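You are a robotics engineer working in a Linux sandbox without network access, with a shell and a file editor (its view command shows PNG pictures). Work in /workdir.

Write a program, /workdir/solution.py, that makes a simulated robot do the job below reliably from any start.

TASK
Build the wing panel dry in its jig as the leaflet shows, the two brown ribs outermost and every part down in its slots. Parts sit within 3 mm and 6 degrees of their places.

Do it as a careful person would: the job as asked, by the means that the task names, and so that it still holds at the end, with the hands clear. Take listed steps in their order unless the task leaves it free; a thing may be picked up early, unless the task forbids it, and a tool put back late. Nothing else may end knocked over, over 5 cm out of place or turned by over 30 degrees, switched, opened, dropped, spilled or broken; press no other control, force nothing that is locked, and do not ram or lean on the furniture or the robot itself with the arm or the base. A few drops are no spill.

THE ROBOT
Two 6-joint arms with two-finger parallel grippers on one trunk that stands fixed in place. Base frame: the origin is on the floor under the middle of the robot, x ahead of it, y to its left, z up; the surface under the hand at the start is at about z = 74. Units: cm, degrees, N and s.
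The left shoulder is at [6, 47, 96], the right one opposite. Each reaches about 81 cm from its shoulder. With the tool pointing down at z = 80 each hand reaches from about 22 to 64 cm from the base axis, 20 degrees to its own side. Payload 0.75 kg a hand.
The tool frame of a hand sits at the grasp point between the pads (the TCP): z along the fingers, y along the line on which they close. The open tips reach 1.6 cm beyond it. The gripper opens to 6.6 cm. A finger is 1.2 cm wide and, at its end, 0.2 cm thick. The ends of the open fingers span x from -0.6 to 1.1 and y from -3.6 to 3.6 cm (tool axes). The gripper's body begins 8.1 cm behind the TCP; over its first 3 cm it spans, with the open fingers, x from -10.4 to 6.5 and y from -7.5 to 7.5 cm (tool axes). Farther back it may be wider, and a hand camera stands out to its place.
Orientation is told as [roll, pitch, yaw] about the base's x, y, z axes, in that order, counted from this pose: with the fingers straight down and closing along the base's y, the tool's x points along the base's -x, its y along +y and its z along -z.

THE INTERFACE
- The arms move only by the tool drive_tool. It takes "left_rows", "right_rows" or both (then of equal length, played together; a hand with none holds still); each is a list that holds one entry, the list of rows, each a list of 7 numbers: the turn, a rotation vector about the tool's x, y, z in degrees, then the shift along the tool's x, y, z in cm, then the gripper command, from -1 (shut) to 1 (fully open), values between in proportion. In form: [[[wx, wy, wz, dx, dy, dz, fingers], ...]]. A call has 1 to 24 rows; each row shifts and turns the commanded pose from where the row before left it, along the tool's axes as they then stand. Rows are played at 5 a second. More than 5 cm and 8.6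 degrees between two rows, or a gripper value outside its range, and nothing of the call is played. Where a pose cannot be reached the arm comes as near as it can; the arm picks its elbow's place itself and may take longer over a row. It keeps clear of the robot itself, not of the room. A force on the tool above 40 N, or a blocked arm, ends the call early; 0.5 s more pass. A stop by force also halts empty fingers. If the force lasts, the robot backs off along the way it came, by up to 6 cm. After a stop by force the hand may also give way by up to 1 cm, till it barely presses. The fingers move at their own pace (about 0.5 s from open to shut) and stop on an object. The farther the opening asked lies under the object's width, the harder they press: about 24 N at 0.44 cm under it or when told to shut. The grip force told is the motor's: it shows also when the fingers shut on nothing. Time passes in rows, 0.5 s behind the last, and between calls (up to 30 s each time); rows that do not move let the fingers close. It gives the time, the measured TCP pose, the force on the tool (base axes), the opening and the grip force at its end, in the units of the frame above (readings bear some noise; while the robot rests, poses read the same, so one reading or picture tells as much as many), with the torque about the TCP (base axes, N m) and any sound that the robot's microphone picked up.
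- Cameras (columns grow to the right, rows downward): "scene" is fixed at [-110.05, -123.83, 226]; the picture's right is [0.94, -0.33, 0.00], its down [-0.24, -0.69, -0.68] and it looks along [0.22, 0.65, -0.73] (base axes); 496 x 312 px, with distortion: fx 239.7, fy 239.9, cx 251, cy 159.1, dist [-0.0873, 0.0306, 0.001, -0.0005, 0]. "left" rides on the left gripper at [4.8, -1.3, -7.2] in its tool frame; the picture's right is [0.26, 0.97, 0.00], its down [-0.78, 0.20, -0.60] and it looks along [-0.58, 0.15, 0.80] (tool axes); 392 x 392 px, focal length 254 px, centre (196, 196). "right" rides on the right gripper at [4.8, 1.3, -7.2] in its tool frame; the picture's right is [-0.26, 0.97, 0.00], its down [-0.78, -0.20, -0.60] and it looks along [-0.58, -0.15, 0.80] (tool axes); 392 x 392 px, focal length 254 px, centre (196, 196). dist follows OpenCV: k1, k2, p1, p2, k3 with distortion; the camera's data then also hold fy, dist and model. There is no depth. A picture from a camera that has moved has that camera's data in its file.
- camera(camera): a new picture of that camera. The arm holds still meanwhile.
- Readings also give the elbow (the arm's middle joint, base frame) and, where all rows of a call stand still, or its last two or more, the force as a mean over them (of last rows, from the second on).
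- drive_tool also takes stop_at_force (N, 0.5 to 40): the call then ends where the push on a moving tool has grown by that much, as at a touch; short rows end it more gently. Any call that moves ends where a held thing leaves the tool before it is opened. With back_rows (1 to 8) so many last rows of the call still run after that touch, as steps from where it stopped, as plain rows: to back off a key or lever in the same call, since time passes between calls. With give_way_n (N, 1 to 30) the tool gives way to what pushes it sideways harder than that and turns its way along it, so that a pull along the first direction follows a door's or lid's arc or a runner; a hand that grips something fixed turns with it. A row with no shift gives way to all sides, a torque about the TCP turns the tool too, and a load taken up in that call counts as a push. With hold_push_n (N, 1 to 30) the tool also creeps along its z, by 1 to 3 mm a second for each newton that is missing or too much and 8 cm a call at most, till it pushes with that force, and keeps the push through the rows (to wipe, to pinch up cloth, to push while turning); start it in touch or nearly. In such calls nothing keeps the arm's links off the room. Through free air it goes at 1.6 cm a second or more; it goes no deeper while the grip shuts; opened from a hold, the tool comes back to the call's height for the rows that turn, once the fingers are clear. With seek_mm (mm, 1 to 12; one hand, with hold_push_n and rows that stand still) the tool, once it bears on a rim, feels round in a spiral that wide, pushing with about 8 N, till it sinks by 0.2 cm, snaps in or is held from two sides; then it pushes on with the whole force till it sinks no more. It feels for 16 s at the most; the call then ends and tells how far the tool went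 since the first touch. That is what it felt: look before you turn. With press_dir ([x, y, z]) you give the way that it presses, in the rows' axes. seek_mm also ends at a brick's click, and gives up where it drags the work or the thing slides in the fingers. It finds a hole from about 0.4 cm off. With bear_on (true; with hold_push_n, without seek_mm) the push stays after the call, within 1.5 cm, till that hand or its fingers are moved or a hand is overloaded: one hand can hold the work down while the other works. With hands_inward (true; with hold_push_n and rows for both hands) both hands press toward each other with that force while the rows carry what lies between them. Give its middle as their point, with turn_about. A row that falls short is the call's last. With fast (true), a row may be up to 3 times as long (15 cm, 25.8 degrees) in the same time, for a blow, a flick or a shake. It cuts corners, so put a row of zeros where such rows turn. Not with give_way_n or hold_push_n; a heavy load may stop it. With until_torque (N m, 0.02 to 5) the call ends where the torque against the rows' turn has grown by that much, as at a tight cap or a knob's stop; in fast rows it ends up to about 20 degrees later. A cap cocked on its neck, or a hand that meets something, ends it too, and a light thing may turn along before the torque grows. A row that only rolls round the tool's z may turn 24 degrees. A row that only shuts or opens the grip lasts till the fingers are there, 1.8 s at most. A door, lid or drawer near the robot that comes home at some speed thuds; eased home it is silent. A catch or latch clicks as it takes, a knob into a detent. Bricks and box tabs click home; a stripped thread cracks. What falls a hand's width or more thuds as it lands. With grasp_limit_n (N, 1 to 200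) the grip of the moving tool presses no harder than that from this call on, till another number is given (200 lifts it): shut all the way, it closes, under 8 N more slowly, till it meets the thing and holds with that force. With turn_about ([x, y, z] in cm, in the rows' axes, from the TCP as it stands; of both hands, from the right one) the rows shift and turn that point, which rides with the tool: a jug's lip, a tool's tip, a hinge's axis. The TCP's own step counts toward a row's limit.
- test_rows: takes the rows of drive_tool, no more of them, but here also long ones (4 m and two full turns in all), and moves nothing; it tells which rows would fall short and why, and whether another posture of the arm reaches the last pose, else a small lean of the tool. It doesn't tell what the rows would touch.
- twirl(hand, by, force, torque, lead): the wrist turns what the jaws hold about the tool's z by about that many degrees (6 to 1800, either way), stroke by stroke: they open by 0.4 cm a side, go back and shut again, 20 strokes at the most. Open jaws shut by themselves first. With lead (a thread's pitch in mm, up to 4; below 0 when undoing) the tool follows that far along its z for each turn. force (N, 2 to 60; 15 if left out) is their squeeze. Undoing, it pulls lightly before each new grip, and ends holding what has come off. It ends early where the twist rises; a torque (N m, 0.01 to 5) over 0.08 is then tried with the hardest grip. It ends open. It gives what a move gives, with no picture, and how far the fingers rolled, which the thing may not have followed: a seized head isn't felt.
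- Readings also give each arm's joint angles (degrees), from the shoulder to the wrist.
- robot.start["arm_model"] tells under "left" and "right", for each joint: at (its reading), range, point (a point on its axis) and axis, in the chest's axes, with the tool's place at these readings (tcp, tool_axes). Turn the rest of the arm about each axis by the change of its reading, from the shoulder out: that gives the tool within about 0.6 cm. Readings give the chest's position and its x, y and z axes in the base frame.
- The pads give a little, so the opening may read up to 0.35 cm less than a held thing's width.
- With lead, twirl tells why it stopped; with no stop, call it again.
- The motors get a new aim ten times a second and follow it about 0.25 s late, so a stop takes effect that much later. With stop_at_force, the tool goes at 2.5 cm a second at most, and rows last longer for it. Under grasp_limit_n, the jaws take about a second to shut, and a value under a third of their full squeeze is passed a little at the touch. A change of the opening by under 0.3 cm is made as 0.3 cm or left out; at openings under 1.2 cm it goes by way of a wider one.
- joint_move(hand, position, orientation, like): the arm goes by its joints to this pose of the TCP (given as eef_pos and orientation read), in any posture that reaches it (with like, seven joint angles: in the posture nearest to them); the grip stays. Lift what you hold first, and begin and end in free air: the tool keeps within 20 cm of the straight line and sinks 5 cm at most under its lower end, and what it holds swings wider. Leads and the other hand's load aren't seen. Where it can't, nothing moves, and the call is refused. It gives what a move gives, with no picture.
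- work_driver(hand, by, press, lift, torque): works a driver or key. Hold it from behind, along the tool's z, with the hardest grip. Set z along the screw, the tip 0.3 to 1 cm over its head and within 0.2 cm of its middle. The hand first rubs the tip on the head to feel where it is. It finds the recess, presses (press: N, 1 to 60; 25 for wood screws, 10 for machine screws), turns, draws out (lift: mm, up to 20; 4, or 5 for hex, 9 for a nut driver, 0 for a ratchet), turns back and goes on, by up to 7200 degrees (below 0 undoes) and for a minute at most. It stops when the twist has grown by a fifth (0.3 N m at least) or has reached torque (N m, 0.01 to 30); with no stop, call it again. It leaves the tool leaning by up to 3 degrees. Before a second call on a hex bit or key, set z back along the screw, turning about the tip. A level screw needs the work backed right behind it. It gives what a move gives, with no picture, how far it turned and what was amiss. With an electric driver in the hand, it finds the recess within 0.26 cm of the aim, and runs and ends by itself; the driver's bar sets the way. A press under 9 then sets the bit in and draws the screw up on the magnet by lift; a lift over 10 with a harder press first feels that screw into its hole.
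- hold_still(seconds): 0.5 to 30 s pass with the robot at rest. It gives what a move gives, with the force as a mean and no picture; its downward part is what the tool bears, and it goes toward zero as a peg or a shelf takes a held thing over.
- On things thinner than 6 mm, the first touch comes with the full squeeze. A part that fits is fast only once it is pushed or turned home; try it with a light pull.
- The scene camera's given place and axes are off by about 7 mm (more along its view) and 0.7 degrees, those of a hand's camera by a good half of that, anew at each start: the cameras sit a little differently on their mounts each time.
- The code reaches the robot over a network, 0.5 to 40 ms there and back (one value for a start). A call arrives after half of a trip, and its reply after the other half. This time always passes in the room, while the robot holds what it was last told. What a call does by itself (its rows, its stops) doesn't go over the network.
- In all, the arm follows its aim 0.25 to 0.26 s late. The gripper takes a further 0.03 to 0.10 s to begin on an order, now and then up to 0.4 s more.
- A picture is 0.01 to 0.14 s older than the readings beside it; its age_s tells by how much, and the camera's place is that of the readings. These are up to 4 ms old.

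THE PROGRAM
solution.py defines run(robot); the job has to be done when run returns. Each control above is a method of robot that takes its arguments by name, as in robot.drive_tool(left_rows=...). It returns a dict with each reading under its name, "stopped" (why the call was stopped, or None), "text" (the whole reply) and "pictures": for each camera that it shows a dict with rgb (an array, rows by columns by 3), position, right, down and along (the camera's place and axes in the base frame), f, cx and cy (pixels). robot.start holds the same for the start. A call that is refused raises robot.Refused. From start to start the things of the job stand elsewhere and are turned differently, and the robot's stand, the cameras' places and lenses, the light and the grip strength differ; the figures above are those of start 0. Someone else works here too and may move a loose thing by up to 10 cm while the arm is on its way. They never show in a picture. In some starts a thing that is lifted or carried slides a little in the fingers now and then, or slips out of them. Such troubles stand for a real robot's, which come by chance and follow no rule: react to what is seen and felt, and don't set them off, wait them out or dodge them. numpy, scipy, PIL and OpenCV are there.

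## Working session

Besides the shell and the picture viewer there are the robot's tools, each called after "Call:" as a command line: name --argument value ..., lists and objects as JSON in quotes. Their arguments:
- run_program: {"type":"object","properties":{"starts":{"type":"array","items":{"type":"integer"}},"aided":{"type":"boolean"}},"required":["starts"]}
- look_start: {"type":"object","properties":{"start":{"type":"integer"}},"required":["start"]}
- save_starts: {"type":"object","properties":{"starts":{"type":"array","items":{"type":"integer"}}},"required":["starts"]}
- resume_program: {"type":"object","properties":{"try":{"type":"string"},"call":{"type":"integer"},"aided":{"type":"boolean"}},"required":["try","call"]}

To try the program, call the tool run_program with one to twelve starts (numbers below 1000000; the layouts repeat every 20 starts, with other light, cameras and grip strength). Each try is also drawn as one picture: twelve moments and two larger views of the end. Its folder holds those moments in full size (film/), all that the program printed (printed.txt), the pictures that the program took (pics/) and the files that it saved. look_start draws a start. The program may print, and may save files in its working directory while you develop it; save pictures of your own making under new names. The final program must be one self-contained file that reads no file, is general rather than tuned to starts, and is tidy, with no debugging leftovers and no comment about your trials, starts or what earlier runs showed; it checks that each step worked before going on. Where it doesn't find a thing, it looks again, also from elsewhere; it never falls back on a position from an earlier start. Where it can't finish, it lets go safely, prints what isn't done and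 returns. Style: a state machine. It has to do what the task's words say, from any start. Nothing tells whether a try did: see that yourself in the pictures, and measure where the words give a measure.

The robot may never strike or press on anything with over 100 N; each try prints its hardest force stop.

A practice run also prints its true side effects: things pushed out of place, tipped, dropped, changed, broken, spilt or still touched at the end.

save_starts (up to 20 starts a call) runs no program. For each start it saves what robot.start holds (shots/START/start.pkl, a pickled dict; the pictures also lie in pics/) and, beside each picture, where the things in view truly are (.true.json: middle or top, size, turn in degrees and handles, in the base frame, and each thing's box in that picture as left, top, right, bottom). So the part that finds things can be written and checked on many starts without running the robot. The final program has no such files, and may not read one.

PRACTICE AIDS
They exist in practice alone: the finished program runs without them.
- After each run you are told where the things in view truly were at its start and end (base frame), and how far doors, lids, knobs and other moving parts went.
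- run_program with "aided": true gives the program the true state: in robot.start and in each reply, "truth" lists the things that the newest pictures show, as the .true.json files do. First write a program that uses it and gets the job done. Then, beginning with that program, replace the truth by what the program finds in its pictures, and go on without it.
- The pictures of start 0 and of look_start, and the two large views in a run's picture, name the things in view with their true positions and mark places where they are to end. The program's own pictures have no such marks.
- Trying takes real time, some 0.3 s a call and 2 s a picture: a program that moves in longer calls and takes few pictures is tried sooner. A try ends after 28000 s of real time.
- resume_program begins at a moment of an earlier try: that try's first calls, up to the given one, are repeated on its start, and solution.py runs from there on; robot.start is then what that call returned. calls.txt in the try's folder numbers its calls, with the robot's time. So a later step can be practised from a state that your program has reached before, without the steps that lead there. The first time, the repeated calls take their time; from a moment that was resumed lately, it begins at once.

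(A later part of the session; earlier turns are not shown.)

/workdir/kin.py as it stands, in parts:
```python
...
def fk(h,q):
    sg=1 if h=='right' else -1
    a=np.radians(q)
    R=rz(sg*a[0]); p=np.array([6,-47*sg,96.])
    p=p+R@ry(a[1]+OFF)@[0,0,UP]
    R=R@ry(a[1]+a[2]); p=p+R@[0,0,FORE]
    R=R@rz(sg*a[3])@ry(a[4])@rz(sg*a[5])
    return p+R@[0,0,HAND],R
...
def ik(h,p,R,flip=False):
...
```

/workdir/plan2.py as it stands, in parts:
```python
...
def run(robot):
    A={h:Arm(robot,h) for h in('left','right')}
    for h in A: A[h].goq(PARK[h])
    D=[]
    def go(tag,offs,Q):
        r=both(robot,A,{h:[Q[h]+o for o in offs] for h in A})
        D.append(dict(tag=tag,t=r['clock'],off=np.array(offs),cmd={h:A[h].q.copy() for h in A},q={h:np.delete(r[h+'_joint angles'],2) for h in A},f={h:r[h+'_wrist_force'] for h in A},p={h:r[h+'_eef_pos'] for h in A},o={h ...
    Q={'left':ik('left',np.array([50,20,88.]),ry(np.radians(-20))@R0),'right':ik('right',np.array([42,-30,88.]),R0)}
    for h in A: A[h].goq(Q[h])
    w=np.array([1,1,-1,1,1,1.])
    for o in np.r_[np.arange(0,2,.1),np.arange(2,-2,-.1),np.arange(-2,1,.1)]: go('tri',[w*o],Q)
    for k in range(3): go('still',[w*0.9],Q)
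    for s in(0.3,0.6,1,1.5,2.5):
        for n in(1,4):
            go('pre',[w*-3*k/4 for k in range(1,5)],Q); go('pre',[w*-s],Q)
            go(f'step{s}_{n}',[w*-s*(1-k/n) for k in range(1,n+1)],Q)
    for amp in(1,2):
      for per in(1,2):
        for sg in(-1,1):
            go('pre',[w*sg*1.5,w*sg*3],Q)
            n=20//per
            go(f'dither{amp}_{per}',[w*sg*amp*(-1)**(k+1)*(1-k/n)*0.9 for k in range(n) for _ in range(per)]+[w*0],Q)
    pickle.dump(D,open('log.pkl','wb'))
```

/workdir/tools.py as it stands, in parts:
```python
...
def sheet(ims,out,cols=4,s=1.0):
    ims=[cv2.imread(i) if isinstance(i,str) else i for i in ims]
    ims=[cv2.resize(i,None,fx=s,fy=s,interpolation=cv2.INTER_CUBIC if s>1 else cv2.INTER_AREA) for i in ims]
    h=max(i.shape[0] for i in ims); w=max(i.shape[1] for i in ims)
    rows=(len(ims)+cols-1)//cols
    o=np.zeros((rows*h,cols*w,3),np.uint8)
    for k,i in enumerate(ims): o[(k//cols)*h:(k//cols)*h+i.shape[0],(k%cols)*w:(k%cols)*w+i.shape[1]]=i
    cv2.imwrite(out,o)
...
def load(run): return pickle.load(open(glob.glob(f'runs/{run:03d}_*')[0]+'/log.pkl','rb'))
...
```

Call:
run_program --starts '[2,5]' --aided true

```text
start 2: the program crashed; ended at 136 s after 137 calls; force stops 0; side effects: none; picture: runs/006_start2/film.png
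truly, at the start (base frame, cm): main spar middle [34.7, 4.9, 76.0], turned -87.0 degrees; rear spar middle [30.7, 4.7, 75.5], turned -87.0 degrees; end rib middle [50.0, 32.7, 76.1], turned -87.0 degrees; foam core rib middle [49.6, 39.7, 76.1], turned -87.0 degrees; foam core rib middle [49.8, 36.2, 76.1], turned -87.0 degrees; foam core rib middle [50.2, 29.2, 76.1], turned -87.0 degrees; foam core rib middle [50.4, 25.7, 76.1], turned -87.0 degrees; foam core rib middle [50.8, 18.7, 76.1], turned -87.0 degrees; end rib middle [50.6, 22.2, 76.1], turned -87.0 degrees; servo mount middle [33.8, 32.5, 75.5], turned -20.0 degrees; servo mount middle [36.3, 42.0, 75.5], turned -17.0 degrees; carbon tube middle [48.4, -27.3, 75.9], turned 2.0 degrees; spruce stringer middle [48.6, -31.2, 75.8], turned 2.0 degrees; leading edge strip middle [48.7, -36.0, 76.5], turned 2.0 degrees; trailing edge strip middle [56.1, -49.3, 74.6], turned -1.0 degrees; spar holder middle [32.7, 4.8, 74.8], turned -87.0 degrees
truly, at the end (base frame, cm): main spar middle [34.7, 4.9, 76.0], turned -87.0 degrees; rear spar middle [30.7, 4.7, 75.5], turned -87.0 degrees; end rib middle [50.0, 32.7, 76.1], turned -87.0 degrees; foam core rib middle [49.6, 39.7, 76.1], turned -87.0 degrees; foam core rib middle [49.8, 36.2, 76.1], turned -87.0 degrees; foam core rib middle [50.2, 29.2, 76.1], turned -87.0 degrees; foam core rib middle [50.4, 25.7, 76.1], turned -87.0 degrees; foam core rib middle [50.8, 18.7, 76.1], turned -87.0 degrees; end rib middle [50.6, 22.2, 76.1], turned -87.0 degrees; servo mount middle [33.8, 32.5, 75.5], turned -20.0 degrees; servo mount middle [36.3, 42.0, 75.5], turned -17.0 degrees; carbon tube middle [48.4, -27.3, 75.9], turned 2.0 degrees; spruce stringer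 middle [48.6, -31.2, 75.8], turned 2.0 degrees; leading edge strip middle [48.7, -36.0, 76.5], turned 2.0 degrees; trailing edge strip middle [56.1, -49.3, 74.6], turned -1.0 degrees; strip holder middle [48.7, -35.4, 75.0], turned -88.0 degrees
truly, parts that move: blue mailer left inner wall turns from 90 (shut) to 0 (open) degrees: 0 at the start, 0 to 0 on the way, 0 at the end
Traceback (most recent call last):
  File "solution.py", line 117, in run
    go(f'dither{amp}_{per}',[w*sg*amp*(-1)**(k+1)*(1-k/n)*0.9 for k in range(n) for _ in range(per)]+[w*0],Q)
    ~~^^^^^^^^^^^^^^^^^^^^^^^^^^^^^^^^^^^^^^^^^^^^^^^^^^^^^^^^^^^^^^^^^^^^^^^^^^^^^^^^^^^^^^^^^^^^^^^^^^^^^^^
  File "solution.py", line 101, in go
    r=both(robot,A,{h:[Q[h]+o for o in offs] for h in A})
  File "solution.py", line 92, in both
    r=robot.drive_tool(**kw)
Refused: row 1 steps farther than a row can; nothing moved

start 5: the program crashed; ended at 142 s after 137 calls; force stops 0; side effects: none; picture: runs/006_start5/film.png
truly, at the start (base frame, cm): main spar middle [35.0, -7.9, 76.0], turned -87.0 degrees; rear spar middle [31.0, -8.1, 75.5], turned -87.0 degrees; end rib middle [53.9, 33.0, 76.1], turned -98.0 degrees; foam core rib middle [54.9, 39.9, 76.1], turned -98.0 degrees; foam core rib middle [54.4, 36.5, 76.1], turned -98.0 degrees; foam core rib middle [53.4, 29.5, 76.1], turned -98.0 degrees; foam core rib middle [52.9, 26.1, 76.1], turned -98.0 degrees; foam core rib middle [51.9, 19.1, 76.1], turned -98.0 degrees; end rib middle [52.4, 22.6, 76.1], turned -98.0 degrees; servo mount middle [33.5, 27.0, 75.5], turned 80.0 degrees; servo mount middle [40.2, 37.6, 75.5], turned -90.0 degrees; carbon tube middle [42.3, -30.1, 75.9], turned 1.0 degrees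; spruce stringer middle [42.4, -34.1, 75.8], turned 1.0 degrees; leading edge strip middle [42.5, -38.8, 76.5], turned 1.0 degrees; trailing edge strip middle [51.6, -48.3, 76.0], turned -153.0 degrees; spar holder middle [33.0, -8.0, 74.8], turned -87.0 degrees
truly, at the end (base frame, cm): main spar middle [35.0, -7.9, 76.0], turned -87.0 degrees; rear spar middle [31.0, -8.1, 75.5], turned -87.0 degrees; end rib middle [53.9, 33.0, 76.1], turned -98.0 degrees; foam core rib middle [54.9, 39.9, 76.1], turned -98.0 degrees; foam core rib middle [54.4, 36.5, 76.1], turned -98.0 degrees; foam core rib middle [53.4, 29.5, 76.1], turned -98.0 degrees; foam core rib middle [52.9, 26.1, 76.1], turned -98.0 degrees; foam core rib middle [51.9, 19.1, 76.1], turned -98.0 degrees; end rib middle [52.4, 22.6, 76.1], turned -98.0 degrees; servo mount middle [33.5, 27.0, 75.5], turned 80.0 degrees; servo mount middle [40.2, 37.6, 75.5], turned -90.0 degrees; carbon tube middle [42.3, -30.1, 75.9], turned 1.0 degrees; spruce stringer middle [42.4, -34.1, 75.8], turned 1.0 degrees; leading edge strip middle [42.5, -38.8, 76.5], turned 1.0 degrees; trailing edge strip middle [51.6, -48.3, 76.0], turned -153.0 degrees; strip holder middle [42.5, -38.3, 75.0], turned -89.0 degrees
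truly, parts that move: blue mailer left inner wall turns from 90 (shut) to 0 (open) degrees: 0 at the start, 0 to 0 on the way, 0 at the end
Traceback (most recent call last):
  File "solution.py", line 117, in run
    go(f'dither{amp}_{per}',[w*sg*amp*(-1)**(k+1)*(1-k/n)*0.9 for k in range(n) for _ in range(per)]+[w*0],Q)
    ~~^^^^^^^^^^^^^^^^^^^^^^^^^^^^^^^^^^^^^^^^^^^^^^^^^^^^^^^^^^^^^^^^^^^^^^^^^^^^^^^^^^^^^^^^^^^^^^^^^^^^^^^
  File "solution.py", line 101, in go
    r=both(robot,A,{h:[Q[h]+o for o in offs] for h in A})
  File "solution.py", line 92, in both
    r=robot.drive_tool(**kw)
Refused: row 1 steps farther than a row can; nothing moved
```

```bash
cd /workdir && python - <<'E'
s=open('plan2.py').read()
s=s.replace("for amp in(1,2):","for amp in(0.7,1.2):").replace("go('pre',[w*sg*1.5,w*sg*3],Q)","go('pre',[w*sg*1.5,w*sg*3],Q); go('pre',[w*sg*1.0],Q)")
s=s.replace("ch=(r['chest position'],r['chest axes'])))","ch=(r['chest position'],r['chest axes'])))\n        pickle.dump(D,open('log.pkl','wb'))")
open('plan2.py','w').write(s)
E
cat kin.py explib2.py plan2.py > solution.py
```

```text
(no output)
```

Call:
run_program --starts '[2,5]' --aided true

```text
start 2: the program ran to its end; ended at 165 s after 151 calls; force stops 0; side effects: none; picture: runs/007_start2/film.png
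truly, at the start (base frame, cm): main spar middle [34.7, 4.9, 76.0], turned -87.0 degrees; rear spar middle [30.7, 4.7, 75.5], turned -87.0 degrees; end rib middle [50.0, 32.7, 76.1], turned -87.0 degrees; foam core rib middle [49.6, 39.7, 76.1], turned -87.0 degrees; foam core rib middle [49.8, 36.2, 76.1], turned -87.0 degrees; foam core rib middle [50.2, 29.2, 76.1], turned -87.0 degrees; foam core rib middle [50.4, 25.7, 76.1], turned -87.0 degrees; foam core rib middle [50.8, 18.7, 76.1], turned -87.0 degrees; end rib middle [50.6, 22.2, 76.1], turned -87.0 degrees; servo mount middle [33.8, 32.5, 75.5], turned -20.0 degrees; servo mount middle [36.3, 42.0, 75.5], turned -17.0 degrees; carbon tube middle [48.4, -27.3, 75.9], turned 2.0 degrees; spruce stringer middle [48.6, -31.2, 75.8], turned 2.0 degrees; leading edge strip middle [48.7, -36.0, 76.5], turned 2.0 degrees; trailing edge strip middle [56.1, -49.3, 74.6], turned -1.0 degrees; spar holder middle [32.7, 4.8, 74.8], turned -87.0 degrees
truly, at the end (base frame, cm): main spar middle [34.7, 4.9, 76.0], turned -87.0 degrees; rear spar middle [30.7, 4.7, 75.5], turned -87.0 degrees; end rib middle [50.0, 32.7, 76.1], turned -87.0 degrees; foam core rib middle [49.6, 39.7, 76.1], turned -87.0 degrees; foam core rib middle [49.8, 36.2, 76.1], turned -87.0 degrees; foam core rib middle [50.2, 29.2, 76.1], turned -87.0 degrees; foam core rib middle [50.4, 25.7, 76.1], turned -87.0 degrees; foam core rib middle [50.8, 18.7, 76.1], turned -87.0 degrees; end rib middle [50.6, 22.2, 76.1], turned -87.0 degrees; servo mount middle [33.8, 32.5, 75.5], turned -20.0 degrees; servo mount middle [36.3, 42.0, 75.5], turned -17.0 degrees; carbon tube middle [48.4, -27.3, 75.9], turned 2.0 degrees; spruce stringer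 middle [48.6, -31.2, 75.8], turned 2.0 degrees; leading edge strip middle [48.7, -36.0, 76.5], turned 2.0 degrees; trailing edge strip middle [56.1, -49.3, 74.6], turned -1.0 degrees; strip holder middle [48.7, -35.4, 75.0], turned -88.0 degrees
truly, parts that move: blue mailer left inner wall turns from 90 (shut) to 0 (open) degrees: 0 at the start, 0 to 0 on the way, 0 at the end

start 5: the program ran to its end; ended at 170 s after 151 calls; force stops 0; side effects: none; picture: runs/007_start5/film.png
truly, at the start (base frame, cm): main spar middle [35.0, -7.9, 76.0], turned -87.0 degrees; rear spar middle [31.0, -8.1, 75.5], turned -87.0 degrees; end rib middle [53.9, 33.0, 76.1], turned -98.0 degrees; foam core rib middle [54.9, 39.9, 76.1], turned -98.0 degrees; foam core rib middle [54.4, 36.5, 76.1], turned -98.0 degrees; foam core rib middle [53.4, 29.5, 76.1], turned -98.0 degrees; foam core rib middle [52.9, 26.1, 76.1], turned -98.0 degrees; foam core rib middle [51.9, 19.1, 76.1], turned -98.0 degrees; end rib middle [52.4, 22.6, 76.1], turned -98.0 degrees; servo mount middle [33.5, 27.0, 75.5], turned 80.0 degrees; servo mount middle [40.2, 37.6, 75.5], turned -90.0 degrees; carbon tube middle [42.3, -30.1, 75.9], turned 1.0 degrees; spruce stringer middle [42.4, -34.1, 75.8], turned 1.0 degrees; leading edge strip middle [42.5, -38.8, 76.5], turned 1.0 degrees; trailing edge strip middle [51.6, -48.3, 76.0], turned -153.0 degrees; spar holder middle [33.0, -8.0, 74.8], turned -87.0 degrees
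truly, at the end (base frame, cm): main spar middle [35.0, -7.9, 76.0], turned -87.0 degrees; rear spar middle [31.0, -8.1, 75.5], turned -87.0 degrees; end rib middle [53.9, 33.0, 76.1], turned -98.0 degrees; foam core rib middle [54.9, 39.9, 76.1], turned -98.0 degrees; foam core rib middle [54.4, 36.5, 76.1], turned -98.0 degrees; foam core rib middle [53.4, 29.5, 76.1], turned -98.0 degrees; foam core rib middle [52.9, 26.1, 76.1], turned -98.0 degrees; foam core rib middle [51.9, 19.1, 76.1], turned -98.0 degrees; end rib middle [52.4, 22.6, 76.1], turned -98.0 degrees; servo mount middle [33.5, 27.0, 75.5], turned 80.0 degrees; servo mount middle [40.2, 37.6, 75.5], turned -90.0 degrees; carbon tube middle [42.3, -30.1, 75.9], turned 1.0 degrees; spruce stringer middle [42.4, -34.1, 75.8], turned 1.0 degrees; leading edge strip middle [42.5, -38.8, 76.5], turned 1.0 degrees; trailing edge strip middle [51.6, -48.3, 76.0], turned -153.0 degrees; strip holder middle [42.5, -38.3, 75.0], turned -89.0 degrees
truly, parts that move: blue mailer left inner wall turns from 90 (shut) to 0 (open) degrees: 0 at the start, 0 to 0 on the way, 0 at the end
```

```bash
cd /workdir && python -c "import matplotlib; print(matplotlib.__version__)"; ls runs
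```

```text
002_start1
003_start0
004_start2
005_start2
006_start2
006_start5
007_start2
007_start5Traceback (most recent call last):
  File "<string>", line 1, in <module>
    import matplotlib; print(matplotlib.__version__)
    ^^^^^^^^^^^^^^^^^
ModuleNotFoundError: No module named 'matplotlib'
```

```bash
cd /workdir && cat >> tools.py <<'E'
def plot(series,w=500,h=300,title=''):
    im=np.full((h,w,3),255,np.uint8); X=np.concatenate([s[0] for s in series]); Y=np.concatenate([s[1] for s in series])
    x0,x1,y0,y1=X.min(),X.max()+1e-9,Y.min(),Y.max()+1e-9
    f=lambda x,y:(int(35+(x-x0)/(x1-x0)*(w-45)),int(h-20-(y-y0)/(y1-y0)*(h-40)))
    for v in np.linspace(y0,y1,5): cv2.line(im,f(x0,v),f(x1,v),(220,220,220)); cv2.putText(im,f'{v:.2f}',(0,f(x0,v)[1]),0,0.35,(0,0,0))
    for v in np.linspace(x0,x1,5): cv2.putText(im,f'{v:.1f}',(f(v,y0)[0]-10,h-5),0,0.35,(0,0,0))
    for (x,y),c in zip(series,[(200,0,0),(0,0,220),(0,150,0),(0,140,200),(160,0,160),(90,90,90)]*5):
        P=[f(a,b) for a,b in zip(x,y)]
        for a,b in zip(P,P[1:]): cv2.line(im,a,b,c,1,cv2.LINE_AA)
        for a in P: cv2.circle(im,a,1,c,-1)
    cv2.putText(im,title,(40,12),0,0.45,(0,0,0)); return im
E
python - <<'E'
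from tools import *
np.set_printoptions(suppress=True,precision=2,linewidth=200)
DD=[pickle.load(open(f'runs/007_start{s}/log.pkl','rb')) for s in(2,5)]
w=np.array([1,1,-1,1,1,1.])
ims=[]
for j in range(6):
    S=[]
    for D in DD:
        for h in('left','right'):
            T=[d for d in D if d['tag']=='tri']
            S.append((np.array([d['off'][-1][j] for d in T]),np.array([d['q'][h][j]-d['cmd'][h][j]+d['off'][-1][j] for d in T])))
    ims.append(plot(S,520,420,f'J{j+1}'))
sheet(ims,'tmp/a.png',3)
for D in DD:
  for h in('left','right'):
    print(h,D[0]['cmd'][h])
    for d in D:
        if d['tag'] not in('tri','pre'): print(d['tag'].ljust(12),(d['q'][h]-d['cmd'][h])*w,d['f'][h],d['t'])
print([d['ch'] for d in D[:3]])
E
```

```text
left [ 35.99  27.1   89.03 -15.56  48.53  44.76]
still        [-0.29 -0.2  -0.07 -0.24  0.37 -0.36] [-3.3, 3.1, 0.5] 80.3
still        [-0.29 -0.2  -0.07 -0.24  0.37 -0.36] [-2.7, 1.2, 0.8] 81.0
still        [-0.29 -0.2   0.03 -0.24  0.37 -0.36] [-2.3, 3.1, 1.5] 81.8
step0.3_1    [-0.29 -0.4  -0.47 -0.04 -0.03 -0.26] [-5.8, 3.5, 0.0] 84.6
step0.3_4    [-0.19 -0.1   0.13  0.06  0.37 -0.06] [-3.7, 4.2, -0.5] 88.0
step0.6_1    [-0.19  0.   -0.07 -0.34  0.17 -0.06] [-4.4, 3.3, 0.0] 90.7
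step0.6_4    [-0.29 -0.2  -0.47 -0.14 -0.23 -0.36] [-3.7, 3.0, 0.8] 94.1
step1_1      [-0.29 -0.2  -0.47 -0.34 -0.13 -0.16] [-3.9, 4.0, 0.8] 97.1
step1_4      [-0.19 -0.2  -0.57 -0.44 -0.23  0.14] [-4.3, 3.7, -0.6] 100.7
step1.5_1    [-0.09  0.   -0.27 -0.44 -0.23  0.04] [-4.2, 3.6, 0.4] 103.5
step1.5_4    [-0.29 -0.4  -0.67 -0.14 -0.13 -0.46] [-5.2, 3.9, 0.0] 106.9
step2.5_1    [-0.09 -0.4  -0.67 -0.14 -0.13 -0.46] [-5.0, 4.0, 0.5] 110.0
step2.5_4    [-0.19 -0.5  -0.87 -0.24 -0.23 -0.16] [-4.7, 4.5, -0.3] 113.5
dither0.7_1  [ 0.01  0.2  -0.27 -0.34 -0.23  0.34] [0.5, -1.7, -0.2] 120.1
dither0.7_1  [ 0.01  0.9  -0.27  0.06 -0.13 -0.16] [2.9, -2.3, -0.9] 126.5
dither0.7_2  [ 0.01  0.1  -0.47 -0.44 -0.13  0.24] [-1.0, 1.0, -0.8] 132.9
dither0.7_2  [-0.19  0.4  -0.27 -0.14 -0.13  0.04] [2.0, -2.2, -0.2] 139.3
dither1.2_1  [ 0.01  0.6  -0.27  0.06 -0.23  0.04] [2.6, -1.2, -0.6] 145.9
dither1.2_1  [ 0.01  0.8  -0.07 -0.24 -0.23  0.04] [4.3, -2.8, -1.6] 152.3
dither1.2_2  [-0.09  0.3  -0.57 -0.34 -0.33  0.34] [1.0, -1.2, -1.5] 158.7
dither1.2_2  [ 0.01  0.2  -0.77  0.06 -0.13 -0.16] [-2.2, 2.2, -0.3] 165.1
right [ 25.28  15.87 104.67   0.    59.46  25.28]
still        [-0.38 -0.47 -0.23  0.8  -0.06 -0.78] [-2.0, -2.4, 1.0] 80.3
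still        [-0.38 -0.47 -0.23  0.8  -0.06 -0.78] [-3.3, -1.2, 0.7] 81.0
still        [-0.38 -0.47 -0.23  0.8  -0.06 -0.78] [-2.3, -2.0, 0.4] 81.8
step0.3_1    [-0.38 -0.77 -0.83  0.7  -0.26 -1.08] [-3.5, -1.7, 1.4] 84.6
step0.3_4    [-0.38 -0.27 -0.43  0.9  -0.16 -0.88] [-4.0, -2.9, 0.6] 88.0
step0.6_1    [-0.38 -0.67 -0.53  0.8   0.04 -0.88] [-4.1, -2.1, 0.0] 90.7
step0.6_4    [-0.38 -0.57 -0.53  0.8   0.14 -1.18] [-4.5, -2.8, -0.2] 94.1
step1_1      [-0.28 -0.47 -0.43  0.7   0.24 -0.98] [-4.8, -3.2, -0.9] 97.1
step1_4      [-0.28 -0.37 -0.43  0.9  -0.06 -0.98] [-4.5, -3.6, 0.2] 100.7
step1.5_1    [-0.68 -0.37 -0.23  1.2   0.04 -1.78] [-5.8, -2.4, -0.3] 103.5
step1.5_4    [-0.58 -0.27 -0.63  1.   -0.56 -1.08] [-3.7, -2.9, -0.4] 106.9
step2.5_1    [-0.48 -0.07 -0.33  1.   -0.16 -1.18] [-5.4, -2.3, 0.4] 110.0
step2.5_4    [-0.68 -0.67 -0.73  1.   -0.36 -1.28] [-4.8, -3.1, -0.5] 113.5
dither0.7_1  [-0.28  0.13  0.07  0.9  -0.36 -0.88] [2.5, 0.6, 0.8] 120.1
dither0.7_1  [-0.28  0.73  0.27  1.   -0.06 -0.88] [5.2, 1.7, -0.7] 126.5
dither0.7_2  [-0.28 -0.07 -0.13  1.1   0.04 -0.98] [-1.9, -0.1, 0.1] 132.9
dither0.7_2  [-0.28  0.53  0.07  1.    0.24 -0.78] [-1.0, -0.3, -1.2] 139.3
dither1.2_1  [-0.28  0.03  0.17  1.1  -0.16 -0.98] [-1.0, -0.3, -0.3] 145.9
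dither1.2_1  [-0.38  0.23 -0.23  1.3  -0.26 -0.88] [0.3, 0.2, -1.3] 152.3
dither1.2_2  [-0.18  0.23  0.37  1.2   0.04 -0.98] [1.4, 1.2, 0.3] 158.7
dither1.2_2  [-0.48  0.23  0.27  1.3   0.04 -1.08] [0.9, -0.2, -0.7] 165.1
left [ 35.99  27.1   89.03 -15.56  48.53  44.76]
still        [-0.19 -0.2  -0.17  0.56  0.07 -0.36] [-4.7, 3.1, 0.4] 84.0
still        [-0.19 -0.2  -0.17  0.56  0.07 -0.36] [-5.0, 4.6, 0.6] 84.8
still        [-0.19 -0.2  -0.07  0.56  0.07 -0.36] [-4.4, 3.1, 0.4] 85.5
step0.3_1    [-0.19  0.   -0.07 -0.04 -0.03 -0.16] [-4.6, 4.7, -0.6] 88.4
step0.3_4    [-0.09 -0.1  -0.27  0.06 -0.13 -0.16] [-4.3, 3.0, 0.4] 92.0
step0.6_1    [-0.19 -0.4  -0.57 -0.14 -0.03 -0.26] [-4.4, 3.9, 0.0] 95.1
step0.6_4    [-0.19 -0.2  -0.17  0.16  0.37 -0.16] [-5.2, 3.4, 0.0] 98.7
step1_1      [-0.29 -0.2  -0.37  0.36 -0.23 -0.66] [-3.9, 3.8, -0.5] 101.7
step1_4      [-0.29 -0.2  -0.27  0.06  0.07 -0.26] [-4.2, 3.4, 0.0] 105.2
step1.5_1    [-0.09 -0.2  -0.37  0.06  0.07 -0.06] [-4.1, 4.1, -0.4] 108.3
step1.5_4    [-0.19 -0.6  -1.07 -0.24 -0.73  0.04] [-4.8, 4.6, 0.4] 111.8
step2.5_1    [-0.09 -0.6  -1.07  0.16 -0.73 -0.56] [-5.4, 3.2, -0.8] 114.8
step2.5_4    [-0.19 -0.3  -0.57  0.26 -0.33 -0.56] [-5.3, 3.6, -0.5] 118.3
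dither0.7_1  [ 0.11  0.1  -0.07  0.06 -0.03  0.14] [0.3, 1.2, -0.4] 124.7
dither0.7_1  [ 0.01  0.7  -0.07  0.06  0.07  0.14] [3.9, -3.3, -0.6] 131.2
dither0.7_2  [ 0.01  0.1  -0.17  0.46 -0.03 -0.06] [-1.4, 0.6, -0.2] 137.7
dither0.7_2  [-0.19  0.4  -0.37  0.36  0.07 -0.16] [-2.2, 1.6, -0.6] 144.1
dither1.2_1  [ 0.01  0.   -0.17  0.26  0.07 -0.06] [-1.8, 1.6, 0.3] 150.6
dither1.2_1  [-0.09  0.5  -0.37  0.26 -0.23 -0.26] [3.3, -2.3, -0.6] 157.1
dither1.2_2  [-0.19  0.5  -0.27  0.46 -0.13 -0.26] [-0.5, -0.1, -0.9] 163.6
dither1.2_2  [-0.09  0.3  -0.37  0.26 -0.03 -0.06] [-0.9, 0.4, -1.5] 170.2
right [ 25.28  15.87 104.67   0.    59.46  25.28]
still        [-0.28 -0.37 -0.33  0.6  -0.16 -0.68] [-3.9, -1.7, 0.2] 84.0
still        [-0.28 -0.37 -0.33  0.6  -0.16 -0.68] [-3.5, -2.9, 0.3] 84.8
still        [-0.28 -0.37 -0.33  0.6  -0.16 -0.68] [-3.2, -1.4, 1.4] 85.5
step0.3_1    [-0.28 -0.07 -0.23  0.7   0.24 -0.78] [-4.9, -2.9, -1.0] 88.4
step0.3_4    [-0.28  0.03 -0.13  1.1   0.04 -0.68] [-4.6, -3.0, -1.1] 92.0
step0.6_1    [-0.58 -0.27 -0.63  1.1  -0.36 -1.28] [-4.4, -2.2, 0.0] 95.1
step0.6_4    [-0.38 -0.27 -0.43  0.8   0.04 -0.88] [-4.9, -3.6, 0.7] 98.7
step1_1      [-0.48 -0.37 -0.83  1.   -0.46 -1.08] [-5.7, -3.2, -0.1] 101.7
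step1_4      [-0.48 -0.37 -0.53  0.8  -0.26 -0.98] [-4.3, -2.8, 0.4] 105.2
step1.5_1    [-0.38 -0.17 -0.53  0.8  -0.26 -0.98] [-3.3, -1.9, 0.7] 108.3
step1.5_4    [-0.48 -0.07 -0.13  0.9   0.14 -0.78] [-3.3, -2.2, 0.0] 111.8
step2.5_1    [-0.38 -0.47 -0.73  1.   -0.26 -1.18] [-4.9, -1.4, 0.7] 114.8
step2.5_4    [-0.58 -0.37 -0.73  0.9  -0.46 -1.18] [-3.9, -2.4, -0.5] 118.3
dither0.7_1  [-0.28  0.03 -0.23  1.1  -0.16 -0.78] [-0.6, -0.6, 0.2] 124.7
dither0.7_1  [-0.28  0.73 -0.03  1.    0.04 -0.88] [2.5, 1.0, -1.6] 131.2
dither0.7_2  [-0.38  0.23 -0.13  1.1  -0.16 -0.88] [0.8, -0.5, -0.8] 137.7
dither0.7_2  [-0.38  0.53 -0.13  1.1   0.04 -0.78] [0.2, 0.0, -1.2] 144.1
dither1.2_1  [-0.48  0.13  0.07  1.2   0.04 -1.08] [-0.1, -1.4, 1.1] 150.6
dither1.2_1  [-0.48  0.63 -0.03  1.3  -0.16 -0.98] [2.1, 1.5, -1.0] 157.1
dither1.2_2  [-0.48  0.33  0.07  1.2   0.14 -1.28] [0.7, 1.0, 0.1] 163.6
dither1.2_2  [-0.48  0.53  0.17  1.1  -0.16 -1.08] [1.7, 1.5, -0.8] 170.2
[([0.01, -0.01, 96.0], [[1.0, 0.0, 0.0], [0.0, 1.0, 0.0], [0.0, 0.0, 1.0]]), ([0.01, -0.01, 96.0], [[1.0, 0.0, 0.0], [0.0, 1.0, 0.0], [0.0, 0.0, 1.0]]), ([0.01, -0.01, 96.0], [[1.0, 0.0, 0.0], [0.0, 1.0, 0.0], [0.0, 0.0, 1.0]])]
```

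View /workdir/tmp/a.png

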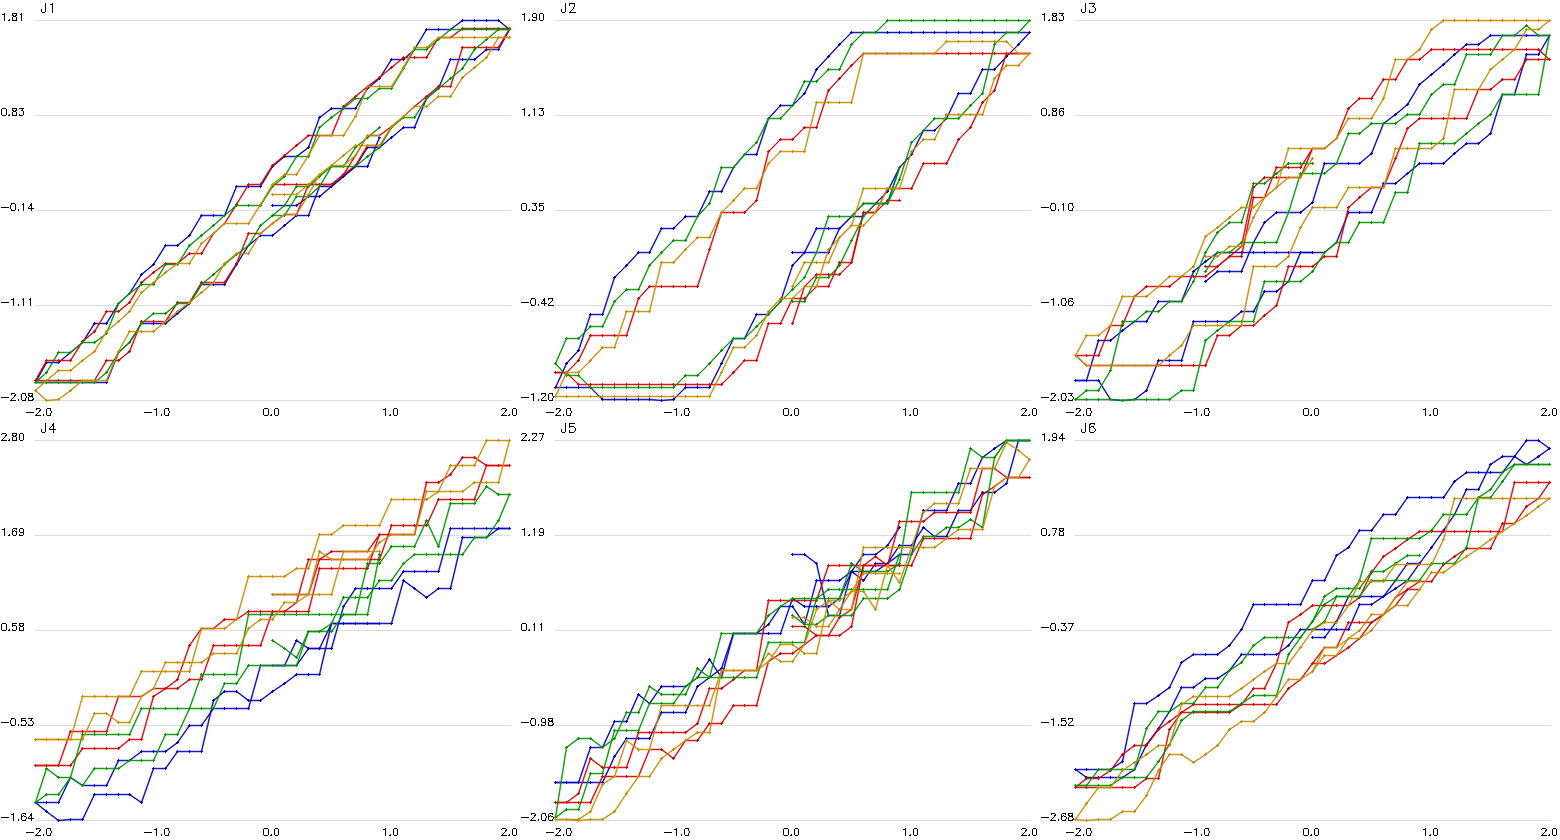

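```bash
cd /workdir && python - <<'E'
from tools import *
from kin import *
R0=np.diag([-1.,1,-1])
def ori2R(o): return Rot.from_euler('xyz',o,degrees=True).as_matrix()@R0
np.set_printoptions(suppress=True,precision=2,linewidth=200)
DD=[pickle.load(open(f'runs/007_start{s}/log.pkl','rb')) for s in(2,5)]
ims=[]
for D in DD:
    for h in('left','right'):
        T=[d for d in D if d['tag']=='tri']
        P=np.array([np.array(d['p'][h])-fk(h,d['cmd'][h])[0] for d in T])
        Rr=np.array([Rot.from_matrix(ori2R(d['o'][h])@fk(h,d['cmd'][h])[1].T).as_rotvec(degrees=True) for d in T])
        t=np.arange(len(T))
        ims.append(plot([(t,P[:,k]) for k in range(3)],780,250,h+' pos')); ims.append(plot([(t,Rr[:,k]) for k in range(3)],780,250,h+' rot'))
        dq=np.array([ik(h,np.array(d['p'][h]),ori2R(d['o'][h]))-d['q'][h] for d in T]); print(dq.mean(0),dq.std(0))
sheet(ims,'tmp/a.png',2)
E
```

```text
[ 0.01 -0.08  0.12 -0.06 -0.07  0.11] [0.03 0.04 0.05 0.05 0.06 0.06]
[ 0.01 -0.09  0.12 -0.02 -0.07  0.06] [0.04 0.04 0.05 0.05 0.06 0.05]
[ 0.01 -0.09  0.12 -0.06 -0.06  0.1 ] [0.04 0.04 0.06 0.05 0.06 0.06]
[ 0.01 -0.09  0.12 -0.02 -0.08  0.05] [0.04 0.04 0.04 0.04 0.05 0.05]
```

View /workdir/tmp/a.png

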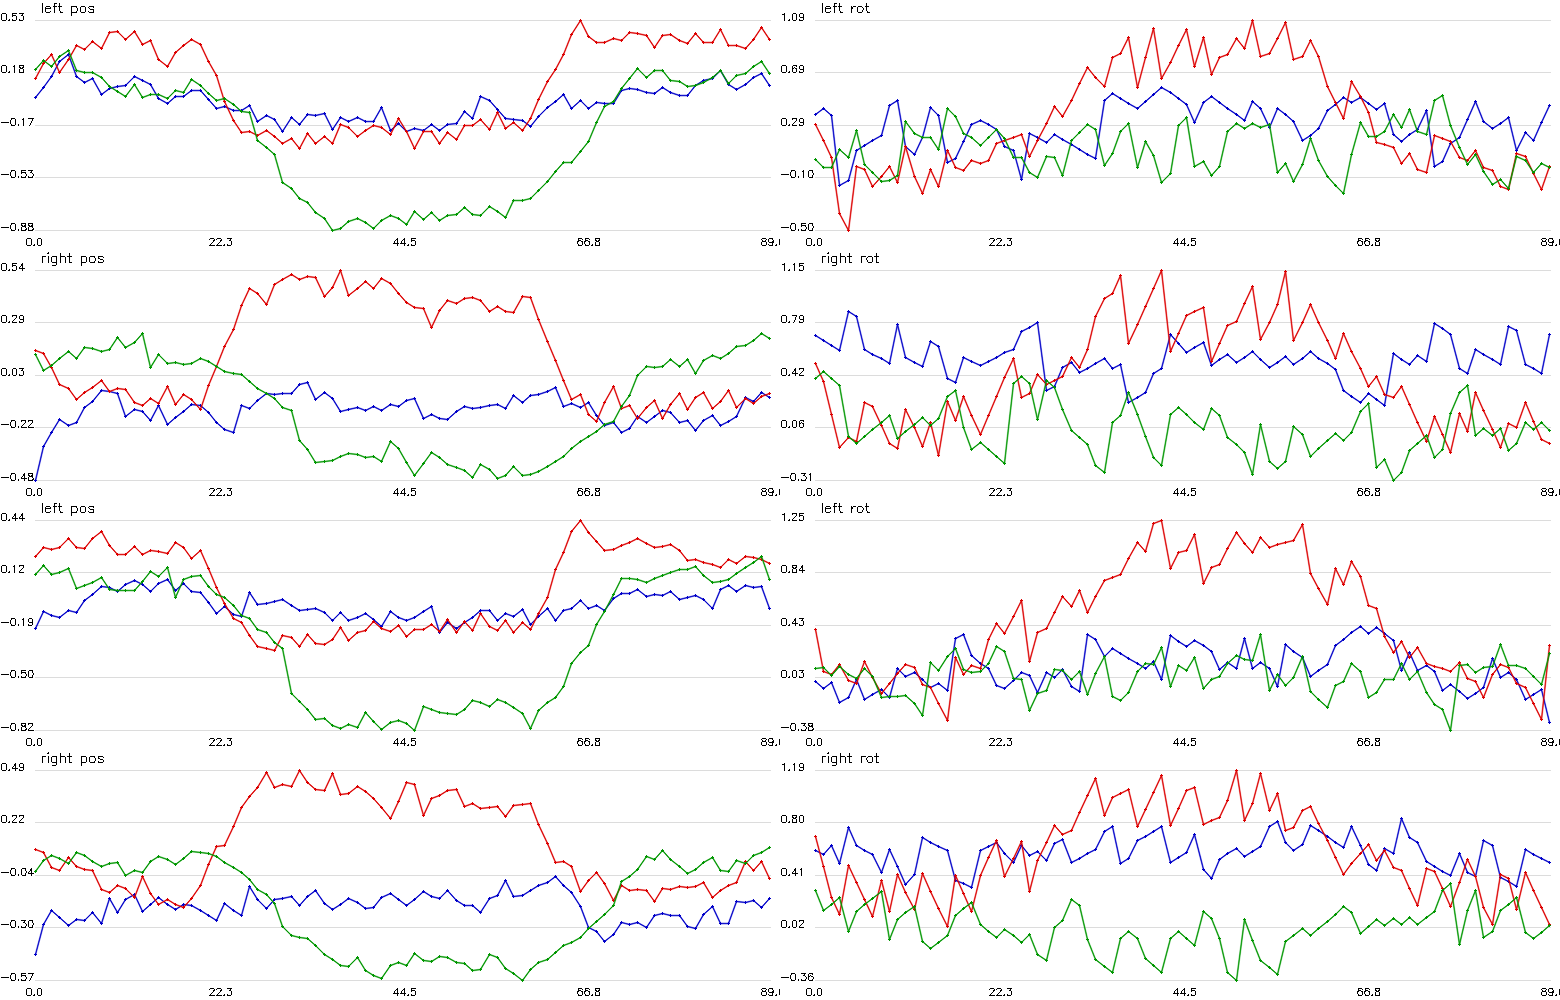

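```bash
cd /workdir && python - <<'E'
from tools import *
S=[pickle.load(open(f'shots/{k}/start.pkl','rb')) for k in range(20)]
sheet([s['pictures']['right']['rgb'][::-1,::-1,::-1].copy() for s in S],'tmp/a.png',5,0.95)
sheet([s['pictures']['left']['rgb'][::-1,::-1,::-1].copy() for s in S],'tmp/b.png',5,0.95)
E
```

```text
(no output)
```

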